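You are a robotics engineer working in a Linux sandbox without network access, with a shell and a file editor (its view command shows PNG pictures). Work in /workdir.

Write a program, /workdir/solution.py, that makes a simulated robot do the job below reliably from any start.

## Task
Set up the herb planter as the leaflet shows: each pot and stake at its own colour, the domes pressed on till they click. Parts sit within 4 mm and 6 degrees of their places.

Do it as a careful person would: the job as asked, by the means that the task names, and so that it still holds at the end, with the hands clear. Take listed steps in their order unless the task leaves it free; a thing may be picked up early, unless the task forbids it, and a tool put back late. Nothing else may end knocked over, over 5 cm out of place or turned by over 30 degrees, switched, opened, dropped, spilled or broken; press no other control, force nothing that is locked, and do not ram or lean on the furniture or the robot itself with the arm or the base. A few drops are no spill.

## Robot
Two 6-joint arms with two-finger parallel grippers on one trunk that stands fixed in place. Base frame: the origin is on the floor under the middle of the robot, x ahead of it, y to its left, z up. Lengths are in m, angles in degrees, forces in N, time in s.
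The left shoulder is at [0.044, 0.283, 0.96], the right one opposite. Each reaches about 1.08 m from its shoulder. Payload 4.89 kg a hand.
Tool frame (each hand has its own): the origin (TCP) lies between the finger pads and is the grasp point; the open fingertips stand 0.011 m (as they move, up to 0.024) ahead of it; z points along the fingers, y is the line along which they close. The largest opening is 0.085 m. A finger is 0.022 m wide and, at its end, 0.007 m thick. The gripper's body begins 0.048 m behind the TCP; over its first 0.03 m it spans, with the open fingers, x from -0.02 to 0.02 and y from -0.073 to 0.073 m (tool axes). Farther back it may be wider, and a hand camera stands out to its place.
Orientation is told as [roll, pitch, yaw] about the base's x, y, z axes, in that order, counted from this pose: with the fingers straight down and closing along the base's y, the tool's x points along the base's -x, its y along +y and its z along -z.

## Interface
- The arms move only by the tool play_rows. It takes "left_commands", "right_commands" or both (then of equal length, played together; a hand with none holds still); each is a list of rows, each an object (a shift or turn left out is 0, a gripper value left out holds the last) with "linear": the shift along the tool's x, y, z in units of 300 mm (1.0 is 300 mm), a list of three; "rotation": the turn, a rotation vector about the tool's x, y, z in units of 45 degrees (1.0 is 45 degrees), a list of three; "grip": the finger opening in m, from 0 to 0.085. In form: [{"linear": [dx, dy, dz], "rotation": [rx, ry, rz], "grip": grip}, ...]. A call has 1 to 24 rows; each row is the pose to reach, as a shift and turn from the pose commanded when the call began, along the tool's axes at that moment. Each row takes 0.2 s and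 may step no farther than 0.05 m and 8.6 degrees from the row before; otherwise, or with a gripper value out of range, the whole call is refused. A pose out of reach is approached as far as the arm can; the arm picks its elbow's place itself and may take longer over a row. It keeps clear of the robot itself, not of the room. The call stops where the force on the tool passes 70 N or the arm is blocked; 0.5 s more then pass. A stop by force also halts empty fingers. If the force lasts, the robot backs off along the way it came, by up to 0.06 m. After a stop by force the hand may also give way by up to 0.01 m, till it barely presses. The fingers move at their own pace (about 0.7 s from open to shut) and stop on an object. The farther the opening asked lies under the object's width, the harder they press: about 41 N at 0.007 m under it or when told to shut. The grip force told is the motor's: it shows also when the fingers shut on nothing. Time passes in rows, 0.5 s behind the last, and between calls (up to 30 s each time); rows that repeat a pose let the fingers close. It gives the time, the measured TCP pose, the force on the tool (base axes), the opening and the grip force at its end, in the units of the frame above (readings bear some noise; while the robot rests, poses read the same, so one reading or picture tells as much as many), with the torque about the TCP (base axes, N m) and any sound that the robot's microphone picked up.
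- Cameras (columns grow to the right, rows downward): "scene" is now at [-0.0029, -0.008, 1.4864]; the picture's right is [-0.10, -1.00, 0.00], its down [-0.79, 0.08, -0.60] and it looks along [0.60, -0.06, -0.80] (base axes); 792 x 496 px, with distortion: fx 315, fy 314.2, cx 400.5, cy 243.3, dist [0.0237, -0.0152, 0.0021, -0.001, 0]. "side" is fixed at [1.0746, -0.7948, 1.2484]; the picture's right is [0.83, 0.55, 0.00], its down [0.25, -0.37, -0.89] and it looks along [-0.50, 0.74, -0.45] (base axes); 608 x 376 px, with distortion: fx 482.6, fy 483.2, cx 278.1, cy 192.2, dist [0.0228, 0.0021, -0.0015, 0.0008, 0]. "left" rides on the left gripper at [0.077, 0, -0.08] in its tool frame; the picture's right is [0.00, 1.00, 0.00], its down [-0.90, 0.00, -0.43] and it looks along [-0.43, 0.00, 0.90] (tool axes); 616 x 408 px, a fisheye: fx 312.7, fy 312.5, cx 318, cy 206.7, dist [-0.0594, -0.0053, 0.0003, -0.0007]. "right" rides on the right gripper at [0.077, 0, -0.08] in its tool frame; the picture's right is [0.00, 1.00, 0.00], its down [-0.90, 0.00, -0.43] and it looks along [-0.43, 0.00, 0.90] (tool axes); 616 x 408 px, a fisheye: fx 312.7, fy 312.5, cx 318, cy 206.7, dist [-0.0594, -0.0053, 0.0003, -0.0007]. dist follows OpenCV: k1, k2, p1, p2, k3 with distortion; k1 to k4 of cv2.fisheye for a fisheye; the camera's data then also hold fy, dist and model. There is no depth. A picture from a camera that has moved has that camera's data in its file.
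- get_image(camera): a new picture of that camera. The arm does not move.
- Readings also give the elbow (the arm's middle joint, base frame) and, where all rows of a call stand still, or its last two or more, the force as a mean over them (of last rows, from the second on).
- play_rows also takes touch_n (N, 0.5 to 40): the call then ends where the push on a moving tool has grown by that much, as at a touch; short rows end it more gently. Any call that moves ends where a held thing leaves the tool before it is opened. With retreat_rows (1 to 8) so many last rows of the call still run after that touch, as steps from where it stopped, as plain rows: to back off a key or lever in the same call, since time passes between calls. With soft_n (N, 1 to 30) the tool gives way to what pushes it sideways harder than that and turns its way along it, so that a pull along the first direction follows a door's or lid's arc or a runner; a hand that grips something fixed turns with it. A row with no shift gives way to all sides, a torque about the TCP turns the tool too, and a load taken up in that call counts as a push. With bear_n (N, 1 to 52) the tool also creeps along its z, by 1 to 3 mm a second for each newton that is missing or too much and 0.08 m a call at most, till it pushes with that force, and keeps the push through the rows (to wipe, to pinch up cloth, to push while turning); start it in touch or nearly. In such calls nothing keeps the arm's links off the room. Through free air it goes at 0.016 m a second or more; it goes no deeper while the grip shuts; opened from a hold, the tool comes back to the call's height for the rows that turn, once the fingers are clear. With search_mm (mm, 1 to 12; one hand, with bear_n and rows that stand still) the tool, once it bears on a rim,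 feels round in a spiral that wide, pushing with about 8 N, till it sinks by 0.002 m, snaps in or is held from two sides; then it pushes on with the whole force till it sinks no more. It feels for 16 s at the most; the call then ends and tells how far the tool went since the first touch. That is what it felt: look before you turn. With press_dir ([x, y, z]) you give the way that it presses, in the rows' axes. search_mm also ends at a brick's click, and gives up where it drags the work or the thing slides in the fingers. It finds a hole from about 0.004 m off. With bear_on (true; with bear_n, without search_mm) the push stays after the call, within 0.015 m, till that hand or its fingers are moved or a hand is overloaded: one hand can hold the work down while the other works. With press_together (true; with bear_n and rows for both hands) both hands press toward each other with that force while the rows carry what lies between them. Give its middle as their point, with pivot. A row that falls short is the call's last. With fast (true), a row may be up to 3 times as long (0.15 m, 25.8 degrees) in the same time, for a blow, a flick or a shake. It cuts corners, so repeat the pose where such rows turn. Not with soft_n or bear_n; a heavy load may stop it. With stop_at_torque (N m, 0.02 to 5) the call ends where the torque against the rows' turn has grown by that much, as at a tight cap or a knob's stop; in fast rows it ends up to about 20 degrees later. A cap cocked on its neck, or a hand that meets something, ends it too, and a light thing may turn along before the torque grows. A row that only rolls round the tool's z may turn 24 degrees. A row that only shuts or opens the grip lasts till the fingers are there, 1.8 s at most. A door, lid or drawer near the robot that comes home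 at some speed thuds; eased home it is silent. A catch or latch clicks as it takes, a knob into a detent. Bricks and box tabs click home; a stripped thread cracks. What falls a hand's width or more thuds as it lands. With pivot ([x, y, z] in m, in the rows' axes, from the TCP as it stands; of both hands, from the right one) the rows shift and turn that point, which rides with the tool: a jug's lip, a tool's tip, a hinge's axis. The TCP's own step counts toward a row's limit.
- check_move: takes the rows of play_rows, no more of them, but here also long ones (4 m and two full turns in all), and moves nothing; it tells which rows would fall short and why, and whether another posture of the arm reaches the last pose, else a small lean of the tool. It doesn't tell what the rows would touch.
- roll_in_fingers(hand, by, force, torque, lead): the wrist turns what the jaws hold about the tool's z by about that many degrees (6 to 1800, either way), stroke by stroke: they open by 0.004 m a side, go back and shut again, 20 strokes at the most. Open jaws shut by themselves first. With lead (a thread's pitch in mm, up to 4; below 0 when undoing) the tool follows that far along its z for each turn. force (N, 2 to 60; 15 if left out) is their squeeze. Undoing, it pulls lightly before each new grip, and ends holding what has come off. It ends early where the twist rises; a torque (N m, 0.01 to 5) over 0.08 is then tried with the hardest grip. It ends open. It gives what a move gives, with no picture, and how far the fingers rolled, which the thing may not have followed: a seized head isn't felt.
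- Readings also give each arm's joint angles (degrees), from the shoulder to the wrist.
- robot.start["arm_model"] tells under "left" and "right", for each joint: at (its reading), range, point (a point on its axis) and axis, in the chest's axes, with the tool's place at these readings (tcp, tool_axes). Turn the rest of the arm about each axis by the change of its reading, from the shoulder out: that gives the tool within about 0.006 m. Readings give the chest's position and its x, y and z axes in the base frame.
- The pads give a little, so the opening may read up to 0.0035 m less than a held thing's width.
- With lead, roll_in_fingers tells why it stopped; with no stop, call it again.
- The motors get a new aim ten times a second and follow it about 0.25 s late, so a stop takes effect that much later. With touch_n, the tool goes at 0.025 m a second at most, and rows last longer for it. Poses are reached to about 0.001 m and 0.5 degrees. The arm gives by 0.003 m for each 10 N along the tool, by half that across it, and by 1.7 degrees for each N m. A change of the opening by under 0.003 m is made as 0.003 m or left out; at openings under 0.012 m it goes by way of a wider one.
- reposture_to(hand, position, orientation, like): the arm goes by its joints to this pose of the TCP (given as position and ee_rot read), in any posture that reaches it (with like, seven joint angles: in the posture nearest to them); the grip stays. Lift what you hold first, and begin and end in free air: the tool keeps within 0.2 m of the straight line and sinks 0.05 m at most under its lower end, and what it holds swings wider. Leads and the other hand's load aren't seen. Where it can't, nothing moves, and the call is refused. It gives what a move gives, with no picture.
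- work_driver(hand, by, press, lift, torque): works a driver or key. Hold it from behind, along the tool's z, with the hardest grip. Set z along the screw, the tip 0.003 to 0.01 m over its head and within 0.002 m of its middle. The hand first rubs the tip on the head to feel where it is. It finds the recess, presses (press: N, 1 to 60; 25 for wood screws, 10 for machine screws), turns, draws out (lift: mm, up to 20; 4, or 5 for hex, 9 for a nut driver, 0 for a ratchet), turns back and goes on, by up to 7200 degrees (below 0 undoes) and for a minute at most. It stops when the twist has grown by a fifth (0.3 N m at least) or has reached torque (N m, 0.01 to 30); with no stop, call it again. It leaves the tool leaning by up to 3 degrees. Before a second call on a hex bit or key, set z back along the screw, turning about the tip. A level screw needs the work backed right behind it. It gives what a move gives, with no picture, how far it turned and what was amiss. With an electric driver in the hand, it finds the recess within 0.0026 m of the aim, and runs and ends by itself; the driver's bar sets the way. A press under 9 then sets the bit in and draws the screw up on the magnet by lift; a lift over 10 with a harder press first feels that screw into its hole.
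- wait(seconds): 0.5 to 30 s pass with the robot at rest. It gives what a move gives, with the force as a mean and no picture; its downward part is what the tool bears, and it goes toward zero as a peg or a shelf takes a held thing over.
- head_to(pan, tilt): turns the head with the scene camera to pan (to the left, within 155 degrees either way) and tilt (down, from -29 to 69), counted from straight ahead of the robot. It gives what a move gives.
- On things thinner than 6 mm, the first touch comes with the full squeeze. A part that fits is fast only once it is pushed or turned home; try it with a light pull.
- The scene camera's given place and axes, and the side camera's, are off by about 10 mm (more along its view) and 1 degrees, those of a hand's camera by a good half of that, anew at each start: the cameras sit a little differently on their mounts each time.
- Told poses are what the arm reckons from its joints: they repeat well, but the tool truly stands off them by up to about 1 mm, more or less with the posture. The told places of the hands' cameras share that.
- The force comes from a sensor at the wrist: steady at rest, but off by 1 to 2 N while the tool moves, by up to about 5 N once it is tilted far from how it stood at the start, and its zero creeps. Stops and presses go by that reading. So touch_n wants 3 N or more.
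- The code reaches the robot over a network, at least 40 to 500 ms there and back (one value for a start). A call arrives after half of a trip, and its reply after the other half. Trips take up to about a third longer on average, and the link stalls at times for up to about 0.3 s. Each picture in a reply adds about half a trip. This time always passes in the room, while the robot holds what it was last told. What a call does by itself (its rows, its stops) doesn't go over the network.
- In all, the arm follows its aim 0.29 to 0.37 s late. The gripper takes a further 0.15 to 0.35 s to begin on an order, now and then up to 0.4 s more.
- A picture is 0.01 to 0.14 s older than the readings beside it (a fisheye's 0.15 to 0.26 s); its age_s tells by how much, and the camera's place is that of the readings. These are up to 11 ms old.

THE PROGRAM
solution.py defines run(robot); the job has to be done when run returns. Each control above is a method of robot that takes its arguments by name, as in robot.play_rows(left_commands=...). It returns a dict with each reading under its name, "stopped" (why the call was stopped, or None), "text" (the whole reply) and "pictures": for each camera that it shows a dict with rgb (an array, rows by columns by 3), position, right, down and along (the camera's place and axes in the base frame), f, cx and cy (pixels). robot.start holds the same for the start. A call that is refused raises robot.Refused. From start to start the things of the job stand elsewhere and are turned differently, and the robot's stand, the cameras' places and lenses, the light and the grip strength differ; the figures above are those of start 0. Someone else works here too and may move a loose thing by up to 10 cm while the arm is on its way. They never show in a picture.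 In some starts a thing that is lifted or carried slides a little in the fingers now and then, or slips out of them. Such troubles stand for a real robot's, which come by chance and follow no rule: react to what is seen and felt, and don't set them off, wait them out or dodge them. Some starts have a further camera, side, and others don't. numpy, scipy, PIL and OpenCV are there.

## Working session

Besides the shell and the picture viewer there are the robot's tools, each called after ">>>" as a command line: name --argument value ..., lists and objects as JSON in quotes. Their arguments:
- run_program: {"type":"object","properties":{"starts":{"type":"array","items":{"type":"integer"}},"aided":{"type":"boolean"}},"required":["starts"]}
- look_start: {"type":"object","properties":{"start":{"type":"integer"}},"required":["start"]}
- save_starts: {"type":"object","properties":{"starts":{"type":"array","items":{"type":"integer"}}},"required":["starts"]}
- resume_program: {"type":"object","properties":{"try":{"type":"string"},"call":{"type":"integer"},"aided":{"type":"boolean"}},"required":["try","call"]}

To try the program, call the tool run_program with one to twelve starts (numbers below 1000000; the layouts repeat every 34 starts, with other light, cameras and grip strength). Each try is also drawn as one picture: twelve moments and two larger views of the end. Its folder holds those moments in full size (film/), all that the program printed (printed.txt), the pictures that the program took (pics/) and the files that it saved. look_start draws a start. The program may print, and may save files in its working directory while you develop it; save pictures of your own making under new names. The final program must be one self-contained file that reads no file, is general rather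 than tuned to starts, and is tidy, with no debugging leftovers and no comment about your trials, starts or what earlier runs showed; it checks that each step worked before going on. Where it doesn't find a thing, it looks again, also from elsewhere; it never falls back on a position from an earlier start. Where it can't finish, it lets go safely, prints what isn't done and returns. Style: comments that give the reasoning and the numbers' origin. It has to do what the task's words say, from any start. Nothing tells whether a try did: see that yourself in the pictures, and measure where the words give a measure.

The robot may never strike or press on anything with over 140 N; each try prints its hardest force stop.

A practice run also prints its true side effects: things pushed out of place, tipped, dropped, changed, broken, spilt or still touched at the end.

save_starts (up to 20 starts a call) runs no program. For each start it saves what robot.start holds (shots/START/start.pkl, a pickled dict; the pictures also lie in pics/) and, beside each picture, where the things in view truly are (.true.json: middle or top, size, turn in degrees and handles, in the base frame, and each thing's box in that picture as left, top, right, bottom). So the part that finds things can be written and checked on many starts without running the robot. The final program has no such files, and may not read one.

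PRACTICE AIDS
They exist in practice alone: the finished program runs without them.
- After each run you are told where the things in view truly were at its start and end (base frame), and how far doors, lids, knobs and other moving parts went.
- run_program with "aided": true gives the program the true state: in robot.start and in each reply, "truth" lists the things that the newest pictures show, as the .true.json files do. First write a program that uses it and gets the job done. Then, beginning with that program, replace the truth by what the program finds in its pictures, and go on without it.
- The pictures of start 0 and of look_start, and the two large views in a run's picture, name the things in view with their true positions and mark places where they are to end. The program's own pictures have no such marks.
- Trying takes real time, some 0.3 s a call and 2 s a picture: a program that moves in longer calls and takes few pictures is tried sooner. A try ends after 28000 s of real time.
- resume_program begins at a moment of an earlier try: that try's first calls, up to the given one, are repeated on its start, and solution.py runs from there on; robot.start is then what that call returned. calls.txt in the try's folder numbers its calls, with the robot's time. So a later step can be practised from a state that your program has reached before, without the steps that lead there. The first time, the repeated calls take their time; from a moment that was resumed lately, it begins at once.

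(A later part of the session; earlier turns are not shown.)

```bash
cd /workdir && ls && wc -l src/*.py && cat src/a_geom.py src/b_parts.py
```

```text
cal2.npy
dev.py
dv.py
kin.py
lib0.py
lib1.py
m0.py
m2.pkl
mk.sh
mkdev.sh
mont.py
old
pics
runs
shots
solution.py
src
start0
t1.py
t10.py
t11.py
t2.py
t3.py
t4.py
t5.py
t6.py
t7.py
t8.py
t9.py
truth.py
v
  146 src/a_geom.py
  172 src/b_parts.py
  265 src/c_vision.py
  158 src/d_arm.py
  442 src/e_job.py
  100 src/z_dev.py
 1283 total
"""Sets up the herb planter in the leaflet's order: deck, pots, domes, stakes, gauge, mast, lamp.

Lengths are in mm and angles in degrees; poses are 4x4 matrices. Only the Arm class talks to
the robot in its own units. The sizes of the parts were measured on the kit; where they lie is
found in the pictures each time.
"""
import collections
import dataclasses
import functools
import itertools

import cv2
import numpy as np
from scipy import ndimage
from scipy.spatial import ConvexHull
from scipy.spatial.transform import Rotation

# ---------------------------------------------------------------------------------- geometry

X, Y, Z = np.eye(3)
norm, inv = np.linalg.norm, np.linalg.inv


def pose(position=(0, 0, 0), axes=np.eye(3)):
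    T = np.eye(4)
    T[:3, :3], T[:3, 3] = axes, position
    return T


def shift(x=0, y=0, z=0):
    return pose((x, y, z))


def turn(axis, degrees=1.0):
    return pose(axes=Rotation.from_rotvec(np.multiply(axis, degrees), degrees=True).as_matrix())


def step(six):
    """A small move, given as a shift and a rotation vector."""
    return pose(six[:3]) @ turn(six[3:])


def rotvec(T):
    return Rotation.from_matrix(T[:3, :3]).as_rotvec(degrees=True)


def apply(T, points):
    return np.asarray(points, float) @ T[:3, :3].T + T[:3, 3]


def unit(v):
    return v / (norm(v, axis=-1, keepdims=True) + 1e-12)


def angle(a, b):
    return np.degrees(np.arccos(np.clip(unit(a) @ unit(b), -1, 1)))


def heading(T):
    return np.degrees(np.arctan2(T[1, 0], T[0, 0]))


def level(T):
    """The same place and heading, standing upright."""
    return pose(T[:3, 3]) @ turn(Z, heading(T))


# The tool with its fingers straight down, closing along y; its camera is then on the -x side.
DOWN = turn(Y, 180)


class Solid:
    """A convex piece of a thing: its bounding planes, and its edges cut into short bits.

    tone is the direction in RGB in which the piece differs from what lies round it, if known.
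    """

    def __init__(self, corners, tone=(0, 0, 0), flat=False):
        corners = np.array(corners, float)
        hull = ConvexHull(corners)
        normals = hull.equations[:, :3]
        self.planes, self.flat = np.unique(hull.equations.round(5), axis=0), flat
        bits = []
        for face, neighbours in enumerate(hull.neighbors):
            for k, other in enumerate(neighbours):
                if other > face and normals[face] @ normals[other] < 0.9999:
                    a, b = corners[np.delete(hull.simplices[face], k)]
                    n = int(np.ceil(norm(b - a) / 6))
                    bits += [(a + (b - a) * (i + 0.5) / n, (b - a) / n, normals[face],
                              normals[other], tone) for i in range(n)]
        self.bits = np.array(bits, float)

    def distance(self, points):
        """Never more than the true distance of each point; below zero inside."""
        return (points @ self.planes[:, :3].T + self.planes[:, 3]).max(1)

    def hides(self, points, eye, grow):
        """Whether the solid, grown by so much, lies between each point and the eye."""
        outside = points @ self.planes[:, :3].T + self.planes[:, 3] - grow
        rate = (eye - points) @ self.planes[:, :3].T + 1e-9
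        cross = -outside / rate
        enter = np.where(rate < 0, cross, 0).max(1).clip(0)
        return enter < np.where(rate > 0, cross, 1).min(1).clip(None, 1)


def box(xs, ys, zs, **look):
    return Solid(list(itertools.product(xs, ys, zs)), **look)


def circle(r, x=0, y=0, z=0, sides=36):
    a = np.linspace(0, 2 * np.pi, sides, endpoint=False)
    r = r * (1 + (np.pi / sides) ** 2 / 4)  # edge middles and corners then err equally
    return np.c_[x + r * np.cos(a), y + r * np.sin(a), z + 0 * a]


def oblong(width, depth, x=0, y=0, z=0):
    return np.array([(x + i * width / 2, y + j * depth / 2, z) for i in (-1, 1) for j in (-1, 1)])


def lathe(profile, sides=36, **look):
    """A round piece from its (radius, height) pairs."""
    return Solid(np.concatenate([circle(r, z=z, sides=sides) for r, z in profile]), **look)


def mark(outline, tone):
    """A printed patch or the mouth of a hole: only its outline shows, and only from above."""
    return Solid(np.r_[outline, [outline.mean(0) - Z]], tone, flat=True)


class Shape:
    def __init__(self, *solids):
        self.solids = [s for s in solids if not s.flat]
        self.bits = np.concatenate([s.bits for s in solids])
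        self.printed = np.concatenate([np.full(len(s.bits), s.flat) for s in solids])
        self.points = self.bits[:, 0]
        self.cores = np.array([s.bits[:, 0].mean(0) for s in self.solids])
        self.centre = (self.points.min(0) + self.points.max(0)) / 2
        self.radius = norm(self.points - self.centre, axis=1).max()

    def distance(self, points):
        return np.min([s.distance(points) for s in self.solids], 0)

    def hides(self, points, eye, grow):
        return np.any([s.hides(points, eye, grow) for s in self.solids], 0)


# ----------------------------------------------------------------------------------- the kit

def chroma(*rgb):
    return unit(np.array(rgb, float) - np.mean(rgb))


LIGHT = unit(np.ones(3))
TONE = {"green": chroma(50, 140, 45), "yellow": chroma(225, 180, 35),
        "purple": chroma(110, 55, 160), "red": chroma(200, 45, 40),
        "blue": chroma(45, 110, 175), "orange": chroma(225, 110, 45)}

# Deck frame: the middle of its top, x along the rings, y away from the stakes' slots.
RING_X = {"green": -108, "yellow": -45, "purple": 45, "red": 108}
RING_Y, SLOT_Y, GAUGE_XY = 8, -33, (141, -28)
DECK = Shape(
    box((-155, 155), (-45, 45), (-10, 0), tone=-LIGHT),
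    box((-6, 6), (-18, 26), (0, 18)),
    mark(circle(7.5, *GAUGE_XY, sides=16), -LIGHT),
    *[mark(oblong(11, 3.6, x, SLOT_Y), -LIGHT) for x in RING_X.values()],
    *[mark(circle(r, x, RING_Y), sign * TONE[colour])
      for colour, x in RING_X.items() for r, sign in ((30.5, 1), (23, -1))])

# Tank frame: the middle of its rim, y toward the mast's socket.
SOCKET_Y = 64.3
TANK = Shape(
    *[box((-159, 159), (47 * s, 50 * s), (-65, 0), tone=LIGHT) for s in (-1, 1)],
    *[box((156 * s, 159 * s), (-47, 47), (-65, 0), tone=LIGHT) for s in (-1, 1)],
    box((-17.25, 17.25), (50, SOCKET_Y + 14.25), (-65, 4), tone=LIGHT),
    mark(oblong(22.8, 14.8, 0, SOCKET_Y, 4), -LIGHT))
# The leaflet leans behind the kit; the hands keep out of this wedge (tank frame).
LEAFLET = Shape(*[Solid([(x + dx, y, z) for dx in (0, 48) for y, z in ((235, -70), (350, 230), (400, -70))])
                  for x in range(-240, 240, 48)])

# The parts lie on the kit's board or close beside it; this box has 100 mm to spare.
AREA = box((-435, 530), (-290, 300), (-90, 100))
# Upright stakes and the gauge stand in holders, which hide their lowest 30 mm.
HOLDER = Shape(box((-13, 13), (-13, 13), (-1, 29.5)))


# The other parts' frames: the middle of the foot, z up as the part stands in the planter.
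def pot_shape(tone):
    return Shape(lathe([(16, 0), (22, 36)], tone=tone), lathe([(26, 36), (26, 41)], tone=tone),
                 lathe([(22, 41), (22, 52)], tone=tone), mark(circle(19.5, z=52), -tone))


def stake_shape(tone):
    stem = np.r_[oblong(1, 3), oblong(10, 3, z=7), oblong(10, 3, z=30)]
    return Shape(Solid(stem, tone), box((-15, 15), (-1.5, 1.5), (30, 56), tone=tone))


DOME = Shape(lathe([(25.3, 0), (25.3, 30), (24, 35.5), (20.5, 39.5), (15, 41.5)]),
             lathe([(6.5, 41), (6.5, 46.9)], sides=12), mark(circle(7, z=47), LIGHT))
GAUGE = Shape(lathe([(7, 0), (7, 89)], sides=20, tone=TONE["blue"]),
              lathe([(9.5, 55), (9.5, 59)], sides=20, tone=TONE["blue"]))
MAST = Shape(box((-11, 11), (-7, 7), (0, 200)))
LAMP = Shape(box((-17, 17), (-13, 13), (0, 34), tone=TONE["orange"]),
             box((-14, 14), (-38, -13), (0, 12), tone=TONE["orange"]),
             box((-135, 135), (-74.7, -36.7), (0, 12), tone=TONE["orange"]))


# ------------------------------------------------------------------------------- the gripper

def fingertip(opening):
    """How far the tips stand ahead of the TCP: 11 mm open, 24 mm shut, on 57.5 mm links."""
    return np.sqrt(57.5 ** 2 - (opening / 2 - 5.5) ** 2) - 33


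@functools.lru_cache(None)
def gripper(opening):
    """The gripper's shape in the tool frame: its body, fingers and links."""
    pad, tip, span = opening / 2, fingertip(opening), min(73, 64 + opening / 7)
    solids = [box((-20, 20), (-span, span), (-90, -48))]
    finger = [(0, 0), (7, 0), (13.5, 8), (13.5, 38), (0, 38)]  # (off the pad, behind the tip)
    link = [(0, 36), (14, 24), (32, 40), (span - pad, tip + 48), (12 - pad, tip + 48)]
    for side in (-1, 1):
        for outline, half in ((finger, 11), (link, 19)):
            solids.append(Solid([(x, side * (pad + y), tip - z)
                                 for x in (-half, half) for y, z in outline]))
    return Shape(*solids)


@functools.lru_cache(None)
def hand(opening):
    """The gripper with the wrist and the camera's bracket behind it."""
    return Shape(*gripper(opening).solids, lathe([(40, -200), (40, -85)], sides=12),
                 box((-55, 98), (-25, 25), (-125, -82)))


# ------------------------------------------------------------------------------- the parts

Grasp = collections.namedtuple("Grasp", "tool width squeeze cost")


def grasps(point, below, width, closings, leans, give=85, cost=0):
    """Tool poses in a part's frame, aimed at a point, with the fingers' lowest corner so far
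    below it. They close along the part's y turned by a closing, to give mm under the width."""
    found = []
    for lean, closing in itertools.product(leans, closings):
        bite = (below - 11 * abs(np.sin(np.radians(lean)))) / np.cos(np.radians(lean))
        tool = (shift(*point) @ turn(Z, closing) @ turn(Y, lean) @ DOWN
                @ shift(z=bite - fingertip(width)))
        found.append(Grasp(tool, width, max(0, width - give), cost + 0.2 * abs(lean)))
    return found


@dataclasses.dataclass(eq=False)
class Part:
    name: str
    shape: Shape
    cue: str            # what it stands out by in a picture
    rest: np.ndarray    # how it lies on the board, from the board's top
    cuts: tuple         # heights over the board at which its outline is plain
    tilt: float         # how far it may lean from that
    base: "Part" = None  # what it goes into
    seat: np.ndarray = None  # its place in the base's frame
    depth: float = 0    # its way from the first possible touch to the seat
    hover: float = 0    # a height over the seat from which its foot and the hole both show
    play: tuple = ()    # half its clearance along x and y
    grasps: list = ()
    twins: tuple = (np.eye(4),)  # the turns that leave it looking the same
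    lift: float = 12    # how far it has to rise before it is free to go sideways
    pose: np.ndarray = None
    last: np.ndarray = None  # where it was last known to be
    views: list = ()    # the views that show it at that pose
    placed: bool = False

    @property
    def centre(self):
        return apply(self.pose, self.shape.centre)

    @property
    def goal(self):
        return self.base.pose @ self.seat


ROUND = tuple(turn(Z, a) for a in range(0, 360, 10))
BAR = tuple(end @ turn(Z, a) for end in (np.eye(4), shift(z=200) @ turn(X, 180)) for a in (0, 180))


def make_parts():
    """The tank, then the parts in the order of the leaflet."""
    flat = np.eye(4)
    tank = Part("tank", TANK, "light", shift(z=65), (63,), 0.1)
    deck = Part("deck", DECK, "dark", shift(z=18), (16,), 0.2, tank, shift(z=1), 9, 25, (1, 2),
                grasps((0, 2, 10), 7, 12, (90, 270), (0, -15, 15)))
    pots = [Part(f"{colour} pot", pot_shape(TONE[colour]), colour, flat, (39,), 3,
                 deck, shift(x, RING_Y, -36), 36, 50, (1, 1),
                 grasps((0, 0, 47), 5, 44, (0,), (0, -15, 15), give=3), ROUND)
            for colour, x in RING_X.items()]
    # A dome has to pass over the seedling, 29 mm above the pot's flange.
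    domes = [Part(f"dome for the {colour} pot", DOME, "light", flat, (45,), 10,
                  deck, shift(x, RING_Y, 5), 11, 42, (1, 1),
                  grasps((0, 0, 26), 11, 50, (0,), range(-45, 46, 15), give=3), ROUND)
             for colour, x in RING_X.items()]
    # Held by their edges, the stakes leave the fingers room beside the domes.
    stakes = [Part(f"{colour} stake", stake_shape(TONE[colour]), colour, flat, (40, 50), 1,
                   deck, shift(x, SLOT_Y, -30), 30, 42, (0.5, 0.3),
                   grasps((0, 0, 47), 8, 30, (90, 270), (0, -15, 15, -30, 30), give=3), lift=36)
              for colour, x in RING_X.items()]
    gauge = Part("gauge", GAUGE, "blue", flat, (40, 86), 1, deck, shift(*GAUGE_XY, -55), 55, 67, (0.45, 0.45),
                 grasps((0, 0, 82), 8, 14, (0,), (0, -15, 15, -30, 30)), ROUND, lift=36)
    # Taken at 45 degrees, the lying mast stands upright after half a roll of the wrist.
    mast = Part("mast", MAST, "dark", shift(z=15) @ turn(X, 90), (8, 22), 0.3,
                tank, shift(0, SOCKET_Y, -35), 39, 51, (0.4, 0.4),
                grasps((0, 0, 135), 11.5, 22, (90,), (-45,)), BAR)
    # Closing across the bar, the flat pads carry the lamp's overhang.
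    lamp = Part("lamp", LAMP, "orange", flat, (10,), 0.5, mast, shift(z=169), 31, 80, (0.4, 0.4),
                grasps((0, 0, 25), 11, 26, (0, 180), range(-30, 31, 15))
                + grasps((0, 0, 22), 12, 34, (90, 270), range(-30, 31, 15), cost=8))
    return [tank, deck, *pots, *domes, *stakes, gauge, mast, lamp]
```

```bash
cd /workdir && cat src/c_vision.py
```

```text
# ------------------------------------------------------------------------------------ seeing

def balanced(rgb):
    """Takes out the colour cast, judged by the pixels that are grey or white under some light."""
    some = rgb[::6, ::6].reshape(-1, 3)
    red, green, blue = some.T
    grey = ((abs(2 * green - red - blue) < 0.15 * green) & (abs(red - blue) < 0.4 * green)
            & (green > 80) & (some.max(1) < 250))
    return rgb / np.median(some[grey] / green[grey, None], 0) if grey.sum() > 100 else rgb


class View:
    """A picture with its camera. A hand camera's pose is corrected by its arm's mount."""

    def __init__(self, picture, arm=None, opening=85):
        self.rgb = balanced(picture["rgb"].astype(np.float32))
        axes = np.c_[picture["right"], picture["down"], picture["along"]]
        self.told = pose(np.multiply(picture["position"], 1000),
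                         Rotation.from_matrix(axes).as_matrix())
        self.focal = np.array([picture["f"], picture.get("fy", picture["f"])])
        self.middle = np.array([picture["cx"], picture["cy"]])
        self.dist = np.r_[picture.get("dist", []), np.zeros(5)]
        self.fisheye = picture.get("model") == "fisheye"
        self.arm, self.opening = arm, int(round(opening))

    @property
    def camera(self):
        return self.told @ self.arm.mount if self.arm else self.told

    def pixels(self, q):
        """The pixels of points that are given in the camera's frame (OpenCV's lens models)."""
        k = self.dist
        if self.fisheye:
            r = np.hypot(q[..., 0], q[..., 1]) + 1e-9
            t = np.arctan2(r, q[..., 2]).clip(0, 1.4)  # farther out the lens model folds back
            xy = q[..., :2] * (t * np.polyval([k[3], k[2], k[1], k[0], 1], t * t) / r)[..., None]
        else:
            x, y = np.moveaxis(q[..., :2] / q[..., 2:].clip(1), -1, 0).clip(-2, 2)
            r2 = x * x + y * y
            g = np.polyval([k[4], k[1], k[0], 1], r2)
            xy = np.stack([x * g + 2 * k[2] * x * y + k[3] * (r2 + 2 * x * x),
                           y * g + k[2] * (r2 + 2 * y * y) + 2 * k[3] * x * y], -1)
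        return xy * self.focal + self.middle

    def project(self, points):
        return self.pixels(apply(inv(self.camera), points))

    def inside(self, px):
        ok = ((px > 4) & (px < np.array(self.rgb.shape[1::-1]) - 5)).all(-1)
        # A fisheye's picture goes dark about 305 px from its middle.
        return ok & (norm(px - self.middle, axis=-1) < 295) if self.fisheye else ok

    def sample(self, px):
        grid = px.reshape(len(px), -1, 2).astype(np.float32)
        out = cv2.remap(self.rgb, grid, None, cv2.INTER_LINEAR, borderMode=cv2.BORDER_REPLICATE)
        return out.reshape(px.shape[:-1] + (3,))

    def sees(self, points, others=()):
        """Whether points are in the picture and not behind the fingers or the other things."""
        ok = self.inside(self.project(points))
        if self.arm:
            others = [*others, (gripper(self.opening), self.told @ inv(CAMERA))]
        eye = self.camera[:3, 3]
        for shape, T in others:
            back = inv(T)
            ok[ok] = ~shape.hides(apply(back, points[ok]), apply(back, eye), 1.0)
        return ok


# The hand camera in the tool frame, as the robot tells it.
CAMERA = shift(77, 0, -79.5) @ turn(Y, -25.48) @ turn(Z, 90)


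def outline(view, shape, T, others):
    """The bits of a shape's edges that should show in a view, and their kinds: 2 for marks,
    1 for the outline against the background, and 0 for creases and edges before the thing's
    own body, which may be faint."""
    eye = apply(inv(T), view.camera[:3, 3])
    middle, _, n1, n2, _ = shape.bits.transpose(1, 0, 2)
    front1, front2 = (((eye - middle) * n).sum(1) > 0 for n in (n1, n2))
    keep = (front1 != front2) | front1 & ((n1 * n2).sum(1) < 0.5)
    keep[keep] = ~shape.hides(middle[keep], eye, -0.2)
    keep[keep] = view.sees(apply(T, middle[keep]), others)
    beside = (middle + unit(n1 + n2) / 2)[keep]
    plain = (front1 != front2)[keep] & (shape.printed[keep] | ~shape.hides(beside, 2 * beside - eye, 0))
    bits = shape.bits[keep]
    bits[~plain, 4] = 0
    return bits, plain * (1 + shape.printed[keep])


def edge_peaks(view, bits, T, reach):
    """Looks across each bit for colour steps. Gives its outward normal in the picture, the
    offsets and strengths (0 to 1) of the strongest steps, and its weight (less under 6 px)."""
    middle, along, n1, n2, tone = bits.transpose(1, 0, 2)
    px = view.project(apply(T, middle))
    along = view.project(apply(T, middle + along / 2)) - view.project(apply(T, middle - along / 2))
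    normal = unit(along)[:, ::-1] * (1, -1)
    outward = view.project(apply(T, middle + unit(n1 + n2) * 0.1)) - px
    normal *= np.where((normal * outward).sum(1) < 0, -1, 1)[:, None]
    offsets = np.arange(-reach - 2, reach + 2.1, 0.5)
    lines = px[:, None] + offsets[:, None] * normal[:, None]
    profile = np.mean([view.sample(lines + along[:, None] * f) for f in (-.4, -.2, 0, .2, .4)], 0)
    slope = 2 * ndimage.gaussian_filter1d(profile, 1.5, axis=1, order=1, mode="nearest")
    slope = np.where(tone.any(1)[:, None], -(slope * tone[:, None]).sum(2), norm(slope, axis=2))
    slope *= 150 / (profile.mean((1, 2)) + 30)[:, None]  # steps count alike in light and shade
    before, here, after = slope[:, 3:-5], slope[:, 4:-4], slope[:, 5:-3]
    height = np.where((here > before) & (here >= after), here - 1, 0).clip(0)  # 1: the grain
    exact = offsets[4:-4] + (after - before) / (4 * (2 * here - before - after).clip(1e-6))
    best = np.argsort(-height, 1)[:, :2 + int(reach) // 4]
    height, exact = (np.take_along_axis(a, best, 1) for a in (height, exact))
    return normal, exact.clip(-reach, reach), height / (height + 6), (norm(along, axis=1) / 6).clip(0, 1)


class Fit:
    """Moves a shape till its edges lie on the colour steps in the views.

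    spread tells how far the guess may be off, along and about the axes of the frame pivot.
    With mount_spread the camera's mount is fitted as well. The results are pose, mount,
    quality (how much of the outline and the marks is there, 0 to 1) and support (the same
    for each view).
    """

    SWELL = 0.4  # px by which blur and glare may shift all of an outline outward or inward

    def __init__(self, views, shape, guess, spread, pivot=None, others=(), mount_spread=(0,) * 6):
        self.views, self.shape, self.guess, self.others = views, shape, guess, others
        self.pivot = guess @ pose(shape.centre) if pivot is None else pivot
        spread = np.r_[spread, mount_spread]
        self.basis = np.diag(spread)[spread > 0]
        x = np.zeros(len(self.basis))
        for wide in (True, False, False):
            x = self.improve(x, wide)
        self.pose, self.mount = self.placed(x)

    def placed(self, x):
        move = x @ self.basis
        return self.pivot @ step(move[:6]) @ inv(self.pivot) @ self.guess, step(move[6:])

    def improve(self, x, wide):
        places = [self.placed(x + d) for d in np.r_[[0 * x], np.eye(len(x)) * 0.01]]
        rows = []
        for k, view in enumerate(self.views):
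            poses = [view.camera @ inv(view.camera @ mount) @ T for T, mount in places]
            bits, kind = outline(view, self.shape, poses[0], self.others)
            if len(bits) > 2:
                px = np.array([view.project(apply(T, bits[:, 0])) for T in poses])
                rows.append(((px[1:] - px[0]) / 0.01, k, bits, kind, poses[0]))
        self.quality, self.support = 0, np.zeros(len(self.views))
        if not rows:
            return x
        # The first search reaches as far as twice the spread carries the edges.
        carry = np.median(np.concatenate([norm(row[0], axis=0).max(1) for row in rows]))
        reach = np.clip(2 * carry, 4, 40).round() if wide else 3
        found = []
        for motion, k, bits, kind, T in rows:
            normal, offset, strength, size = edge_peaks(self.views[k], bits, T, reach)
            found.append((np.c_[(motion * normal).sum(2).T, self.SWELL * (kind > 0)], offset,
                          strength * size[:, None], size, kind, np.full(len(bits), k)))
        J, offset, strength, size, kind, index = map(np.concatenate, zip(*found))
        # Each try is drawn toward the steps near it, by a pull that narrows to 0.7 px.
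        x = np.r_[x, 0]
        tries = np.random.default_rng(0).normal(size=(64 if wide else 1, len(x)))
        tries[0] = 0
        for width in np.geomspace(max(reach / 5, 1.2), 0.7, 12 if wide else 6):
            near = strength * np.exp(-0.5 * ((offset - (tries @ J.T)[..., None]) / width) ** 2)
            weight, target = near.max(2), offset[np.arange(len(J)), near.argmax(2)]
            weight /= 2 * width ** 2
            A = (J.T * weight[:, None]) @ J + np.eye(len(x))
            tries = np.linalg.solve(A, ((weight * target) @ J - x)[..., None])[..., 0]
        match = near.max(2)
        best = np.argmax(match.sum(1) - ((x + tries) ** 2).sum(1))

        def rate(chosen):
            """Outline and marks both have to be there; a few bits prove nothing."""
            groups = [chosen & (kind == k) for k in (1, 2)]
            shares = [match[best, g].sum() / size[g].sum() for g in groups if size[g].sum() > 3]
            return np.prod(shares) ** (1 / len(shares)) if shares else 0

        self.quality = rate(index >= 0)
        self.support = np.array([rate(index == k) for k in range(len(self.views))])
        return (x + tries[best])[:-1]


CELL = 3  # mm; about one pixel of the head camera on the table


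def cue(rgb, name):
    """How much each colour looks like the name: one of TONE, "light" or "dark"."""
    if name not in TONE:
        return np.log(rgb.min(-1).clip(110)) if name == "light" else -np.log(rgb[..., 1:].mean(-1) + 10)
    likeness = unit(rgb - rgb.mean(-1, keepdims=True)) @ np.array(list(TONE.values())).T
    hue = (likeness.argmax(-1) == list(TONE).index(name)) & (likeness.max(-1) > 0.9)
    return hue * ((np.ptp(rgb, axis=-1) / (rgb.max(-1) + 10) - 0.3) / 0.2).clip(0, 1)


def level_grid(centre, half):
    line = np.arange(-(half // CELL), half // CELL + 1) * CELL
    return np.stack(np.meshgrid(line, line, [0], indexing="ij"), -1)[:, :, 0] + centre


def cue_map(views, name, grid, others=()):
    """The views' mean cue on a level grid. Only things at that height line up in all views."""
    total, count = np.zeros((2,) + grid.shape[:2])
    coarse = grid[::4, ::4]
    for view in views:
        seen = view.sees(coarse.reshape(-1, 3), others).reshape(coarse.shape[:2])
        seen = np.kron(ndimage.binary_erosion(seen), np.ones((4, 4)))[:len(grid), :len(grid)]
        # Steep, near views count most: in them a thing hides little beside it.
        way = view.camera[:3, 3] - grid
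        weight = seen * (way[..., 2].clip(0) / (way ** 2).sum(-1)) ** 4
        total += weight * cue(view.sample(view.project(grid)), name)
        count += weight
    if count.any():
        total = np.where(count > 0, total / count.clip(1e-30), total.sum() / count.sum())
    return total.astype(np.float32)


def peaks(score, count, apart):
    tops = np.argwhere(score == ndimage.maximum_filter(score, 2 * apart // CELL + 1))
    return [tuple(p) for p in tops[np.argsort(-score[tuple(tops.T)])[:count]]]


def spot_deck(view, centre, half):
    """Finds the row of four coloured rings. Its length in the picture gives its height."""
    grid = level_grid(centre, half)
    ring = (abs(norm(level_grid(0, 36), axis=-1) - 27) < 7).astype(np.float32)
    maps = {colour: cv2.filter2D(cue_map([view], colour, grid), -1, ring / ring.sum())
            for colour in RING_X}
    best, found = 0.1, None  # a ring fills about half of its band
    for green, red in itertools.product(peaks(maps["green"], 8, 30), peaks(maps["red"], 8, 30)):
        row = np.subtract(red, green) / (RING_X["red"] - RING_X["green"])
        middle, scale = np.add(red, green) / 2, 1 / (CELL * norm(row) + 1e-9)
        score = min(maps[c][tuple(np.round(middle + x * row).astype(int))]
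                    for c, x in RING_X.items())
        if score > best and 0.75 < scale < 1.3:
            eye = view.camera[:3, 3]
            place = eye + scale * ((grid[green] + grid[red]) / 2 - eye)
            best, found = score, (pose(place) @ turn(Z, np.degrees(np.arctan2(row[1], row[0])))
                                  @ shift(y=-RING_Y))
    return found


def spot(views, shape, name, rest, heights, headings, centre, half, others):
    """Likely poses of a shape that lies as in rest, turned to one of the headings: where its
    level cut stands out from the band round it on all its long sides. Seen aslant, an upright
    thing smears out to opposite sides at its lowest and highest cut; what is left is its own."""
    grids = [level_grid((*centre[:2], height), half) for height in heights]
    seen = np.min([cue_map(views, name, grid, others) for grid in grids], 0)
    patch = level_grid(Z * np.mean(heights), shape.radius + 15)
    rest = shift(*-apply(rest, shape.centre)[:2]) @ rest
    scores = []
    for yaw in headings:
        gap = shape.distance(apply(inv(turn(Z, yaw) @ rest), patch.reshape(-1, 3)))
        inside = (gap < 1.5).reshape(patch.shape[:2])
        away, nearest = ndimage.distance_transform_edt(~inside, CELL, return_indices=True)
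        dx, dy = np.indices(inside.shape) - nearest
        side = np.round((np.degrees(np.arctan2(dy, dx)) - yaw) / 90) % 4
        bands = [(away > 4) & (away < 13) & (side == k) for k in range(4)]
        scores.append(np.min([cv2.filter2D(seen, -1, inside / inside.sum() - band / band.sum())
                              for band in bands if band.sum() > 0.1 * np.sum(bands)], 0))
    score, which = np.max(scores, 0), np.argmax(scores, 0)
    return [(score[p], shift(*grids[0][p][:2]) @ turn(Z, headings[which[p]]) @ rest)
            for p in peaks(score, 200, 18) if score[p] > 0.05]
```

```bash
cd /workdir && cat src/d_arm.py src/z_dev.py
```

```text
# ------------------------------------------------------------------------------------ moving

class Trouble(Exception):
    """A step didn't work out."""


class Lost(Trouble):
    """A part can't be had, so that trying again is of no use."""


def raised(T, by):
    return shift(z=by) @ T


class Arm:
    """One arm with its gripper and camera."""

    def __init__(self, robot, side):
        self.robot, self.side = robot, side
        self.mount = np.eye(4)
        self.heard = []
        self.barred = []  # tool poses that turned out to be blocked
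        self.read(robot.start)
        model = robot.start["arm_model"][side]
        used = [0, 1, 3, 4, 5, 6]  # the model's third joint is a dummy
        chest = pose(np.multiply(robot.start["chest position"], 1000),
                     np.transpose(robot.start["chest axes"]))
        self.zero, self.limits = np.array(model["at"])[used], np.array(model["range"])[used]
        self.pivots = apply(chest, np.multiply(model["point"], 1000)[used])
        self.axes = unit(np.array(model["axis"])[used] @ chest[:3, :3].T)
        self.rest = chest @ pose(np.multiply(model["tcp"], 1000), np.transpose(model["tool_axes"]))

    def read(self, reply):
        side = self.side
        axes = Rotation.from_euler("xyz", reply[side + "_ee_rot"], degrees=True).as_matrix()
        self.tool = pose(np.multiply(reply[side + "_position"], 1000), axes) @ DOWN
        self.opening = 1000 * reply[side + "_opening"]
        self.force = np.array(reply[side + "_contact_force"])
        self.joints = np.delete(reply[side + "_joint angles"], 2)
        self.heard += [line for line in reply["text"].splitlines() if line.startswith("heard")]

    def forward(self, joints):
        """For rows of joint angles: the tool's poses, and the joints' places and axes."""
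        T = np.tile(np.eye(4), (len(joints), 1, 1))
        places, axes = [], []
        for pivot, axis, change in zip(self.pivots, self.axes, (joints - self.zero).T):
            places.append(T[:, :3, :3] @ pivot + T[:, :3, 3])
            axes.append(T[:, :3, :3] @ axis)
            link = np.tile(np.eye(4), (len(joints), 1, 1))
            link[:, :3, :3] = Rotation.from_rotvec(np.outer(change, axis), degrees=True).as_matrix()
            link[:, :3, 3] = pivot - link[:, :3, :3] @ pivot
            T = T @ link
        return T @ self.rest, np.stack(places, 1), np.stack(axes, 1)

    def solve(self, poses):
        """Joint angles for tool poses, elbow up and hand down, and which of them are usable."""
        poses = np.array(poses)
        out = poses[:, :2, 3] - self.pivots[0, :2]
        q = np.tile([0.0, 10, 90, 100, 90, 0], (len(poses), 1))
        # The arms are mirror images; each hand stands some 14 degrees inside its arm's plane.
        way = np.sign(self.axes[0, 2])
        q[:, 0] = way * np.degrees(np.arctan2(out[:, 1], out[:, 0])) - 14
        q[:, 5] = q[:, 0] - way * np.degrees(np.arctan2(-poses[:, 0, 1], poses[:, 1, 1]))
        for _ in range(20):
            T, places, axes = self.forward(q)
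            twist = Rotation.from_matrix(poses[:, :3, :3] @ T[:, :3, :3].transpose(0, 2, 1))
            # 300 mm, the hand's length, makes turns comparable with shifts.
            error = np.c_[poses[:, :3, 3] - T[:, :3, 3], 300 * twist.as_rotvec()]
            J = np.concatenate([np.cross(axes, T[:, None, :3, 3] - places), 300 * axes], 2)
            change = np.linalg.solve(J @ J.transpose(0, 2, 1) + 100 * np.eye(6), J @ error[..., None])
            q += np.degrees(change[..., 0]).clip(-25, 25)
            q[:, 2] = q[:, 2].clip(*self.limits[2])
        q[:, 5] = (q[:, 5] + 180) % 360 - 180
        usable = ((q > self.limits[:, 0] + 6) & (q < self.limits[:, 1] - 6)).all(1)
        return q, usable & (norm(error, axis=1) < 1) & (abs(q[:, 4] - 90) < 60)

    def strain(self, poses):
        """What speaks against these tool poses: infinite out of reach, else little where the
        elbow is neither stretched nor folded and the wrist is near the middle of its roll."""
        poses = np.array(poses)
        q, usable = self.solve(poses)
        cost = 0.2 * (abs(q[:, 2] - 85) - 40).clip(0) + 0.02 * abs(q[:, 5])
        # The other arm parks at 45 degrees; hand and wrist stay 400 mm before its plane.
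        other = self.pivots[0] * (1, -1, 1)
        for points in (poses[:, :3, 3], poses[:, :3, 3] - 240 * poses[:, :3, 2]):
            usable &= (points - other) @ unit(X + Y * np.sign(self.pivots[0, 1])) > 400
        for T in self.barred:
            apart = norm((poses - T)[:, :3, 3], axis=1) / 60 + norm((poses - T)[:, :3, :3], axis=(1, 2))
            cost += np.where(apart < 0.15, np.inf, 20 * (1 - apart).clip(0))
        return np.where(usable, cost, np.inf)

    def route(self, start, goal, pace):
        """Poses on the straight way between two, pace mm or a quarter as many degrees apart.
        The tool turns as it would with the joints moving evenly, so that the wrist never runs
        into the end of its roll."""
        q = self.solve([start, goal])[0]
        rough = self.forward(np.linspace(*q, 13))[0]
        turned = max(norm(rotvec(inv(a) @ b)) for a, b in zip(rough, rough[1:])) * 12
        n = int(max(norm((goal - start)[:3, 3]), 4.4 * turned) / pace) + 2
        poses = self.forward(np.linspace(*q, n))[0]
        poses[:, :3, 3] = np.linspace(start[:3, 3], goal[:3, 3], n)
        return [start, *poses[1:-1], goal]

    def rows(self, poses, grip=None):
        moves = [inv(self.tool) @ T for T in poses]
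        fingers = {} if grip is None else {"grip": float(np.clip(grip, 0, 85)) / 1000}
        return {self.side + "_commands": [
            {"linear": (T[:3, 3] / 300).tolist(), "rotation": (rotvec(T) / 45).tolist(), **fingers}
            for T in moves]}

    def can(self, *goals):
        """Asks the robot whether the arm gets to one or two poses in turn, each from above."""
        poses = []
        for start, goal in zip((self.tool, *goals), goals):
            poses += [*self.route(raised(start, 60), raised(goal, 60), 200), goal]
        return "fall short" not in self.robot.check_move(**self.rows(poses))["text"]

    def play(self, poses, grip=None, **options):
        """Plays tool poses as rows. Gives why it stopped early, or None."""
        for first in range(0, len(poses), 24):
            reply = self.robot.play_rows(**self.rows(poses[first:first + 24], grip), **options)
            self.read(reply)
            if reply["stopped"] or "out of reach" in reply["text"]:
                return reply["stopped"] or "out of reach"
        return None

    def move(self, *waypoints, pace=40, settle=0, **options):
        """Goes straight from pose to pose, pace mm and at most 7.5 degrees a row."""
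        poses, last = [], self.tool
        for T in waypoints:
            leg = inv(last) @ T
            six = np.r_[leg[:3, 3], rotvec(leg)]
            n = int(max(norm(six[:3]) / pace, norm(six[3:]) / 7.5)) + 1
            poses += [last @ step(six * k / n) for k in range(1, n + 1)]
            last = T
        return self.play(poses + [last] * settle, **options)

    def go(self, *waypoints, **options):
        """A move through free air, which has to arrive."""
        why = self.move(*waypoints, **options)
        miss = inv(self.tool) @ waypoints[-1]
        if why or norm(miss[:3, 3]) > 10 or norm(rotvec(miss)) > 5:
            raise Trouble(f"the {self.side} hand didn't arrive ({why})")

    def feel(self, goal, force=4):
        """Moves gently till it touches (3 mm rows; 4 N is just over the sensor's drift).
        Gives how far it stayed short of the goal."""
        self.move(goal, pace=3, touch_n=force)
        return norm((self.tool - goal)[:3, 3])

    def grip(self, opening):
        self.play([self.tool], grip=opening)

    def look(self):
        picture = self.robot.get_image(camera=self.side)["pictures"][self.side]
        return View(picture, self, self.opening)




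# ---- development hooks
import pickle, time, traceback
np.set_printoptions(suppress=True, precision=1, linewidth=200, floatmode='fixed')
DEV = dict(log=open('log.txt', 'w'), shots=[], events=[], truth={}, t=0, calls=0, job=None, K=None)
NAMES = {'green': 'basil', 'yellow': 'dill', 'purple': 'thyme', 'red': 'cress'}
def _log(*a):
    print(f"[{DEV['calls']} {DEV['t']:.0f}s p{len(DEV['shots'])-1}]", *a, file=DEV['log'], flush=True)
def _true(part, T):
    n = part.name.split()
    key = 'clear dome' if n[0] == 'dome' else {'deck': 'pot deck', 'gauge': 'water gauge', 'mast': 'lamp mast', 'lamp': 'grow lamp', 'tank': 'none'}.get(n[0]) or NAMES[n[0]] + (' seedling pot' if n[1] == 'pot' else ' stake')
    c = apply(T, {'pot': (0, 0, 35), 'deck': (0, 0, 4)}.get(n[-1] if n[0] != 'dome' else '', part.shape.centre))
    m = [x for x in DEV['truth'] if x['name'] == key]
    if not m: return ''
    x = min(m, key=lambda x: norm(np.multiply(x['centre'], 1e3) - c))
    return f"ERR{DEV['K'][:3, :3].T @ (c - np.multiply(x['centre'], 1e3))} t{x['tilt']} y{x['yaw'] - heading(DEV['K']):.0f}"
def _uv(T):
    L = inv(DEV['K']) @ T
    return f"{L[:3, 3]} t{angle(L[:3, 2], Z):.1f} y{heading(L):.1f}"
def _tool(T):
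    L = inv(DEV['K']) @ T
    return f"{L[:3, 3]} r{rotvec(L @ inv(DOWN)).round()}"
def note(what, part, *a):
    if DEV['K'] is None:
        DEV['K'] = shift(z=-DEV['job'].deck.pose[2, 3]) @ level(DEV['job'].deck.pose)
    ev = dict(what=what, part=part.name, shot=len(DEV['shots']) - 1, call=DEV['calls'], poses={p.name: p.pose for p in DEV['job'].parts}, board=DEV['job'].board, K=DEV['K'])
    if a and isinstance(a[0], Fit):
        f = a[0]; ev.update(pose=f.pose, guess=f.guess, views=[getattr(v, 'index', -1) for v in f.views], support=f.support)
        more = ''
        if what == 'held':
            e = inv(a[1].tool) @ f.pose @ inv(a[2]); more = f"slide{e[:3, 3]}{rotvec(e)} q{a[3]:.2f}/{a[4]:.2f}"; ev.update(tool=a[1].tool, held=a[2])
        if what == 'check': more = f"off{a[1][:3, 3]}{rotvec(a[1])}"
        if what == 'base': e = inv(part.pose) @ f.pose; more = f"d{e[:3, 3]}{rotvec(e)}"
        if what == 'pinned': more = f"high {a[1]:.1f}"
        if what == 'candidate': more = f"score {a[1]:.2f}"
        if what == 'calibrated': m = DEV['job'].active.mount; more = f"{m[:3, 3]}{rotvec(m)}"
        _log(what, part.name, _uv(f.pose), f"q{f.quality:.2f}", (f.support * 100).astype(int), more, _true(part, f.pose))
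    elif what == 'plan':
        _log(what, part.name, f"cost {a[0]:.1f}", a[1].side, _tool(a[3]), '->', _tool(a[4]))
    elif what == 'peck':
        _log(what, part.name, a[0], a[1], 'F', a[2].force, f'op {a[2].opening:.1f}', a[2].heard)
    elif what in ('gripped', 'pressed'):
        _log(what, part.name, _tool(a[0].tool), 'F', a[0].force, f'op {a[0].opening:.1f}', a[0].heard, *a[1:])
    else:
        _log(what, part.name, *a)
    DEV['events'].append(ev)
_print = print
def print(*a, **k):
    _print(*a, **k)
    if not k: _log('PRINT', *a)
def _moves(truth):
    old = DEV.setdefault('old', {x['name'] + str(x['centre']): x for x in DEV['truth0']})
    job = DEV['job']; busy = DEV.get('busy', '')
    for x in truth:
        same = [k for k, o in old.items() if o['name'] == x['name']]
        d = [1e3 * norm(np.subtract(old[k]['centre'], x['centre'])) for k in same]
        if d and min(d) < 4: continue
        now = [str(y['centre']) for y in truth]
        cand = [(e, k) for e, k in zip(d, same) if str(old[k]['centre']) not in now]
        c = apply(inv(DEV['K']), np.multiply(x['centre'], 1e3)).round()
        if cand and (x['name'] != 'clear dome' or len(same) == 4):
            e, k = min(cand); o = old.pop(k)
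            _log('MOVED', x['name'], apply(inv(DEV['K']), np.multiply(o['centre'], 1e3)).round(), '->', c, f"t{x['tilt']} y{x['yaw'] - heading(DEV['K']):.0f}")
        old[x['name'] + str(x['centre'])] = x
class _Robot:
    def __init__(s, r): s.r, s.start = r, r.start
    def __getattr__(s, n):
        f = getattr(s.r, n)
        if n == 'Refused': return f
        def call(**k):
            r = f(**k); DEV['calls'] += 1; DEV['t'] = r.get('time_s', DEV['t'])
            if r.get('truth'):
                DEV['truth'] = r['truth']
                if n == 'get_image' and DEV['K'] is not None: _moves(r['truth'])
            if n == 'check_move' and 'fall short' in r['text']: _log('CHECK', r['text'][:300])
            if n == 'play_rows':
                extra = [l for l in r['text'].split('\n') if not l.startswith(('time_s', 'left_', 'right_', 'chest', 'head', 'left joints', 'right joints')) and 'changed by as much' not in l]
                if extra: _log('TEXT', extra)
            if n == 'get_image':
                p = dict(r['pictures'][k['camera']]); name = f"s{len(DEV['shots']):03d}.png"; cv2.imwrite(name, p.pop('rgb')[..., ::-1])
                DEV['shots'].append(dict(pic=p, file=name, camera=k['camera'], truth=r.get('truth')))
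            return r
        return call
_look = Arm.look
def look(s):
    v = _look(s); v.index = len(DEV['shots']) - 1; DEV['shots'][-1].update(call=DEV['calls'], opening=s.opening, tool=s.tool, mount=s.mount); return v
Arm.look = look
_init = Job.__init__
def init(s, r): DEV['job'] = s; _init(s, r); DEV['arms'] = list(s.arms)
Job.__init__ = init
_run = run
def run(robot):
    t = time.time(); DEV['truth0'] = robot.start.get('truth') or []
    try: _run(_Robot(robot))
    except Exception: print(traceback.format_exc())
    for _ in range(1 if DEV['truth0'] else 0):
        r = robot.get_image(camera='scene'); _log('END', [(x['name'], apply(inv(DEV['K']), np.multiply(x['centre'], 1e3)).round().astype(int).tolist(), x['tilt']) for x in r['truth']])
    pickle.dump(dict(shots=DEV['shots'], events=DEV['events'], mounts={a.side: a.mount for a in DEV['arms']}, start={k: v for k, v in robot.start.items() if k != 'pictures'}), open('dev.pkl', 'wb'))
    _print(f"real {time.time() - t:.0f}s cpu {time.process_time():.0f}s shots {len(DEV['shots'])}")
```

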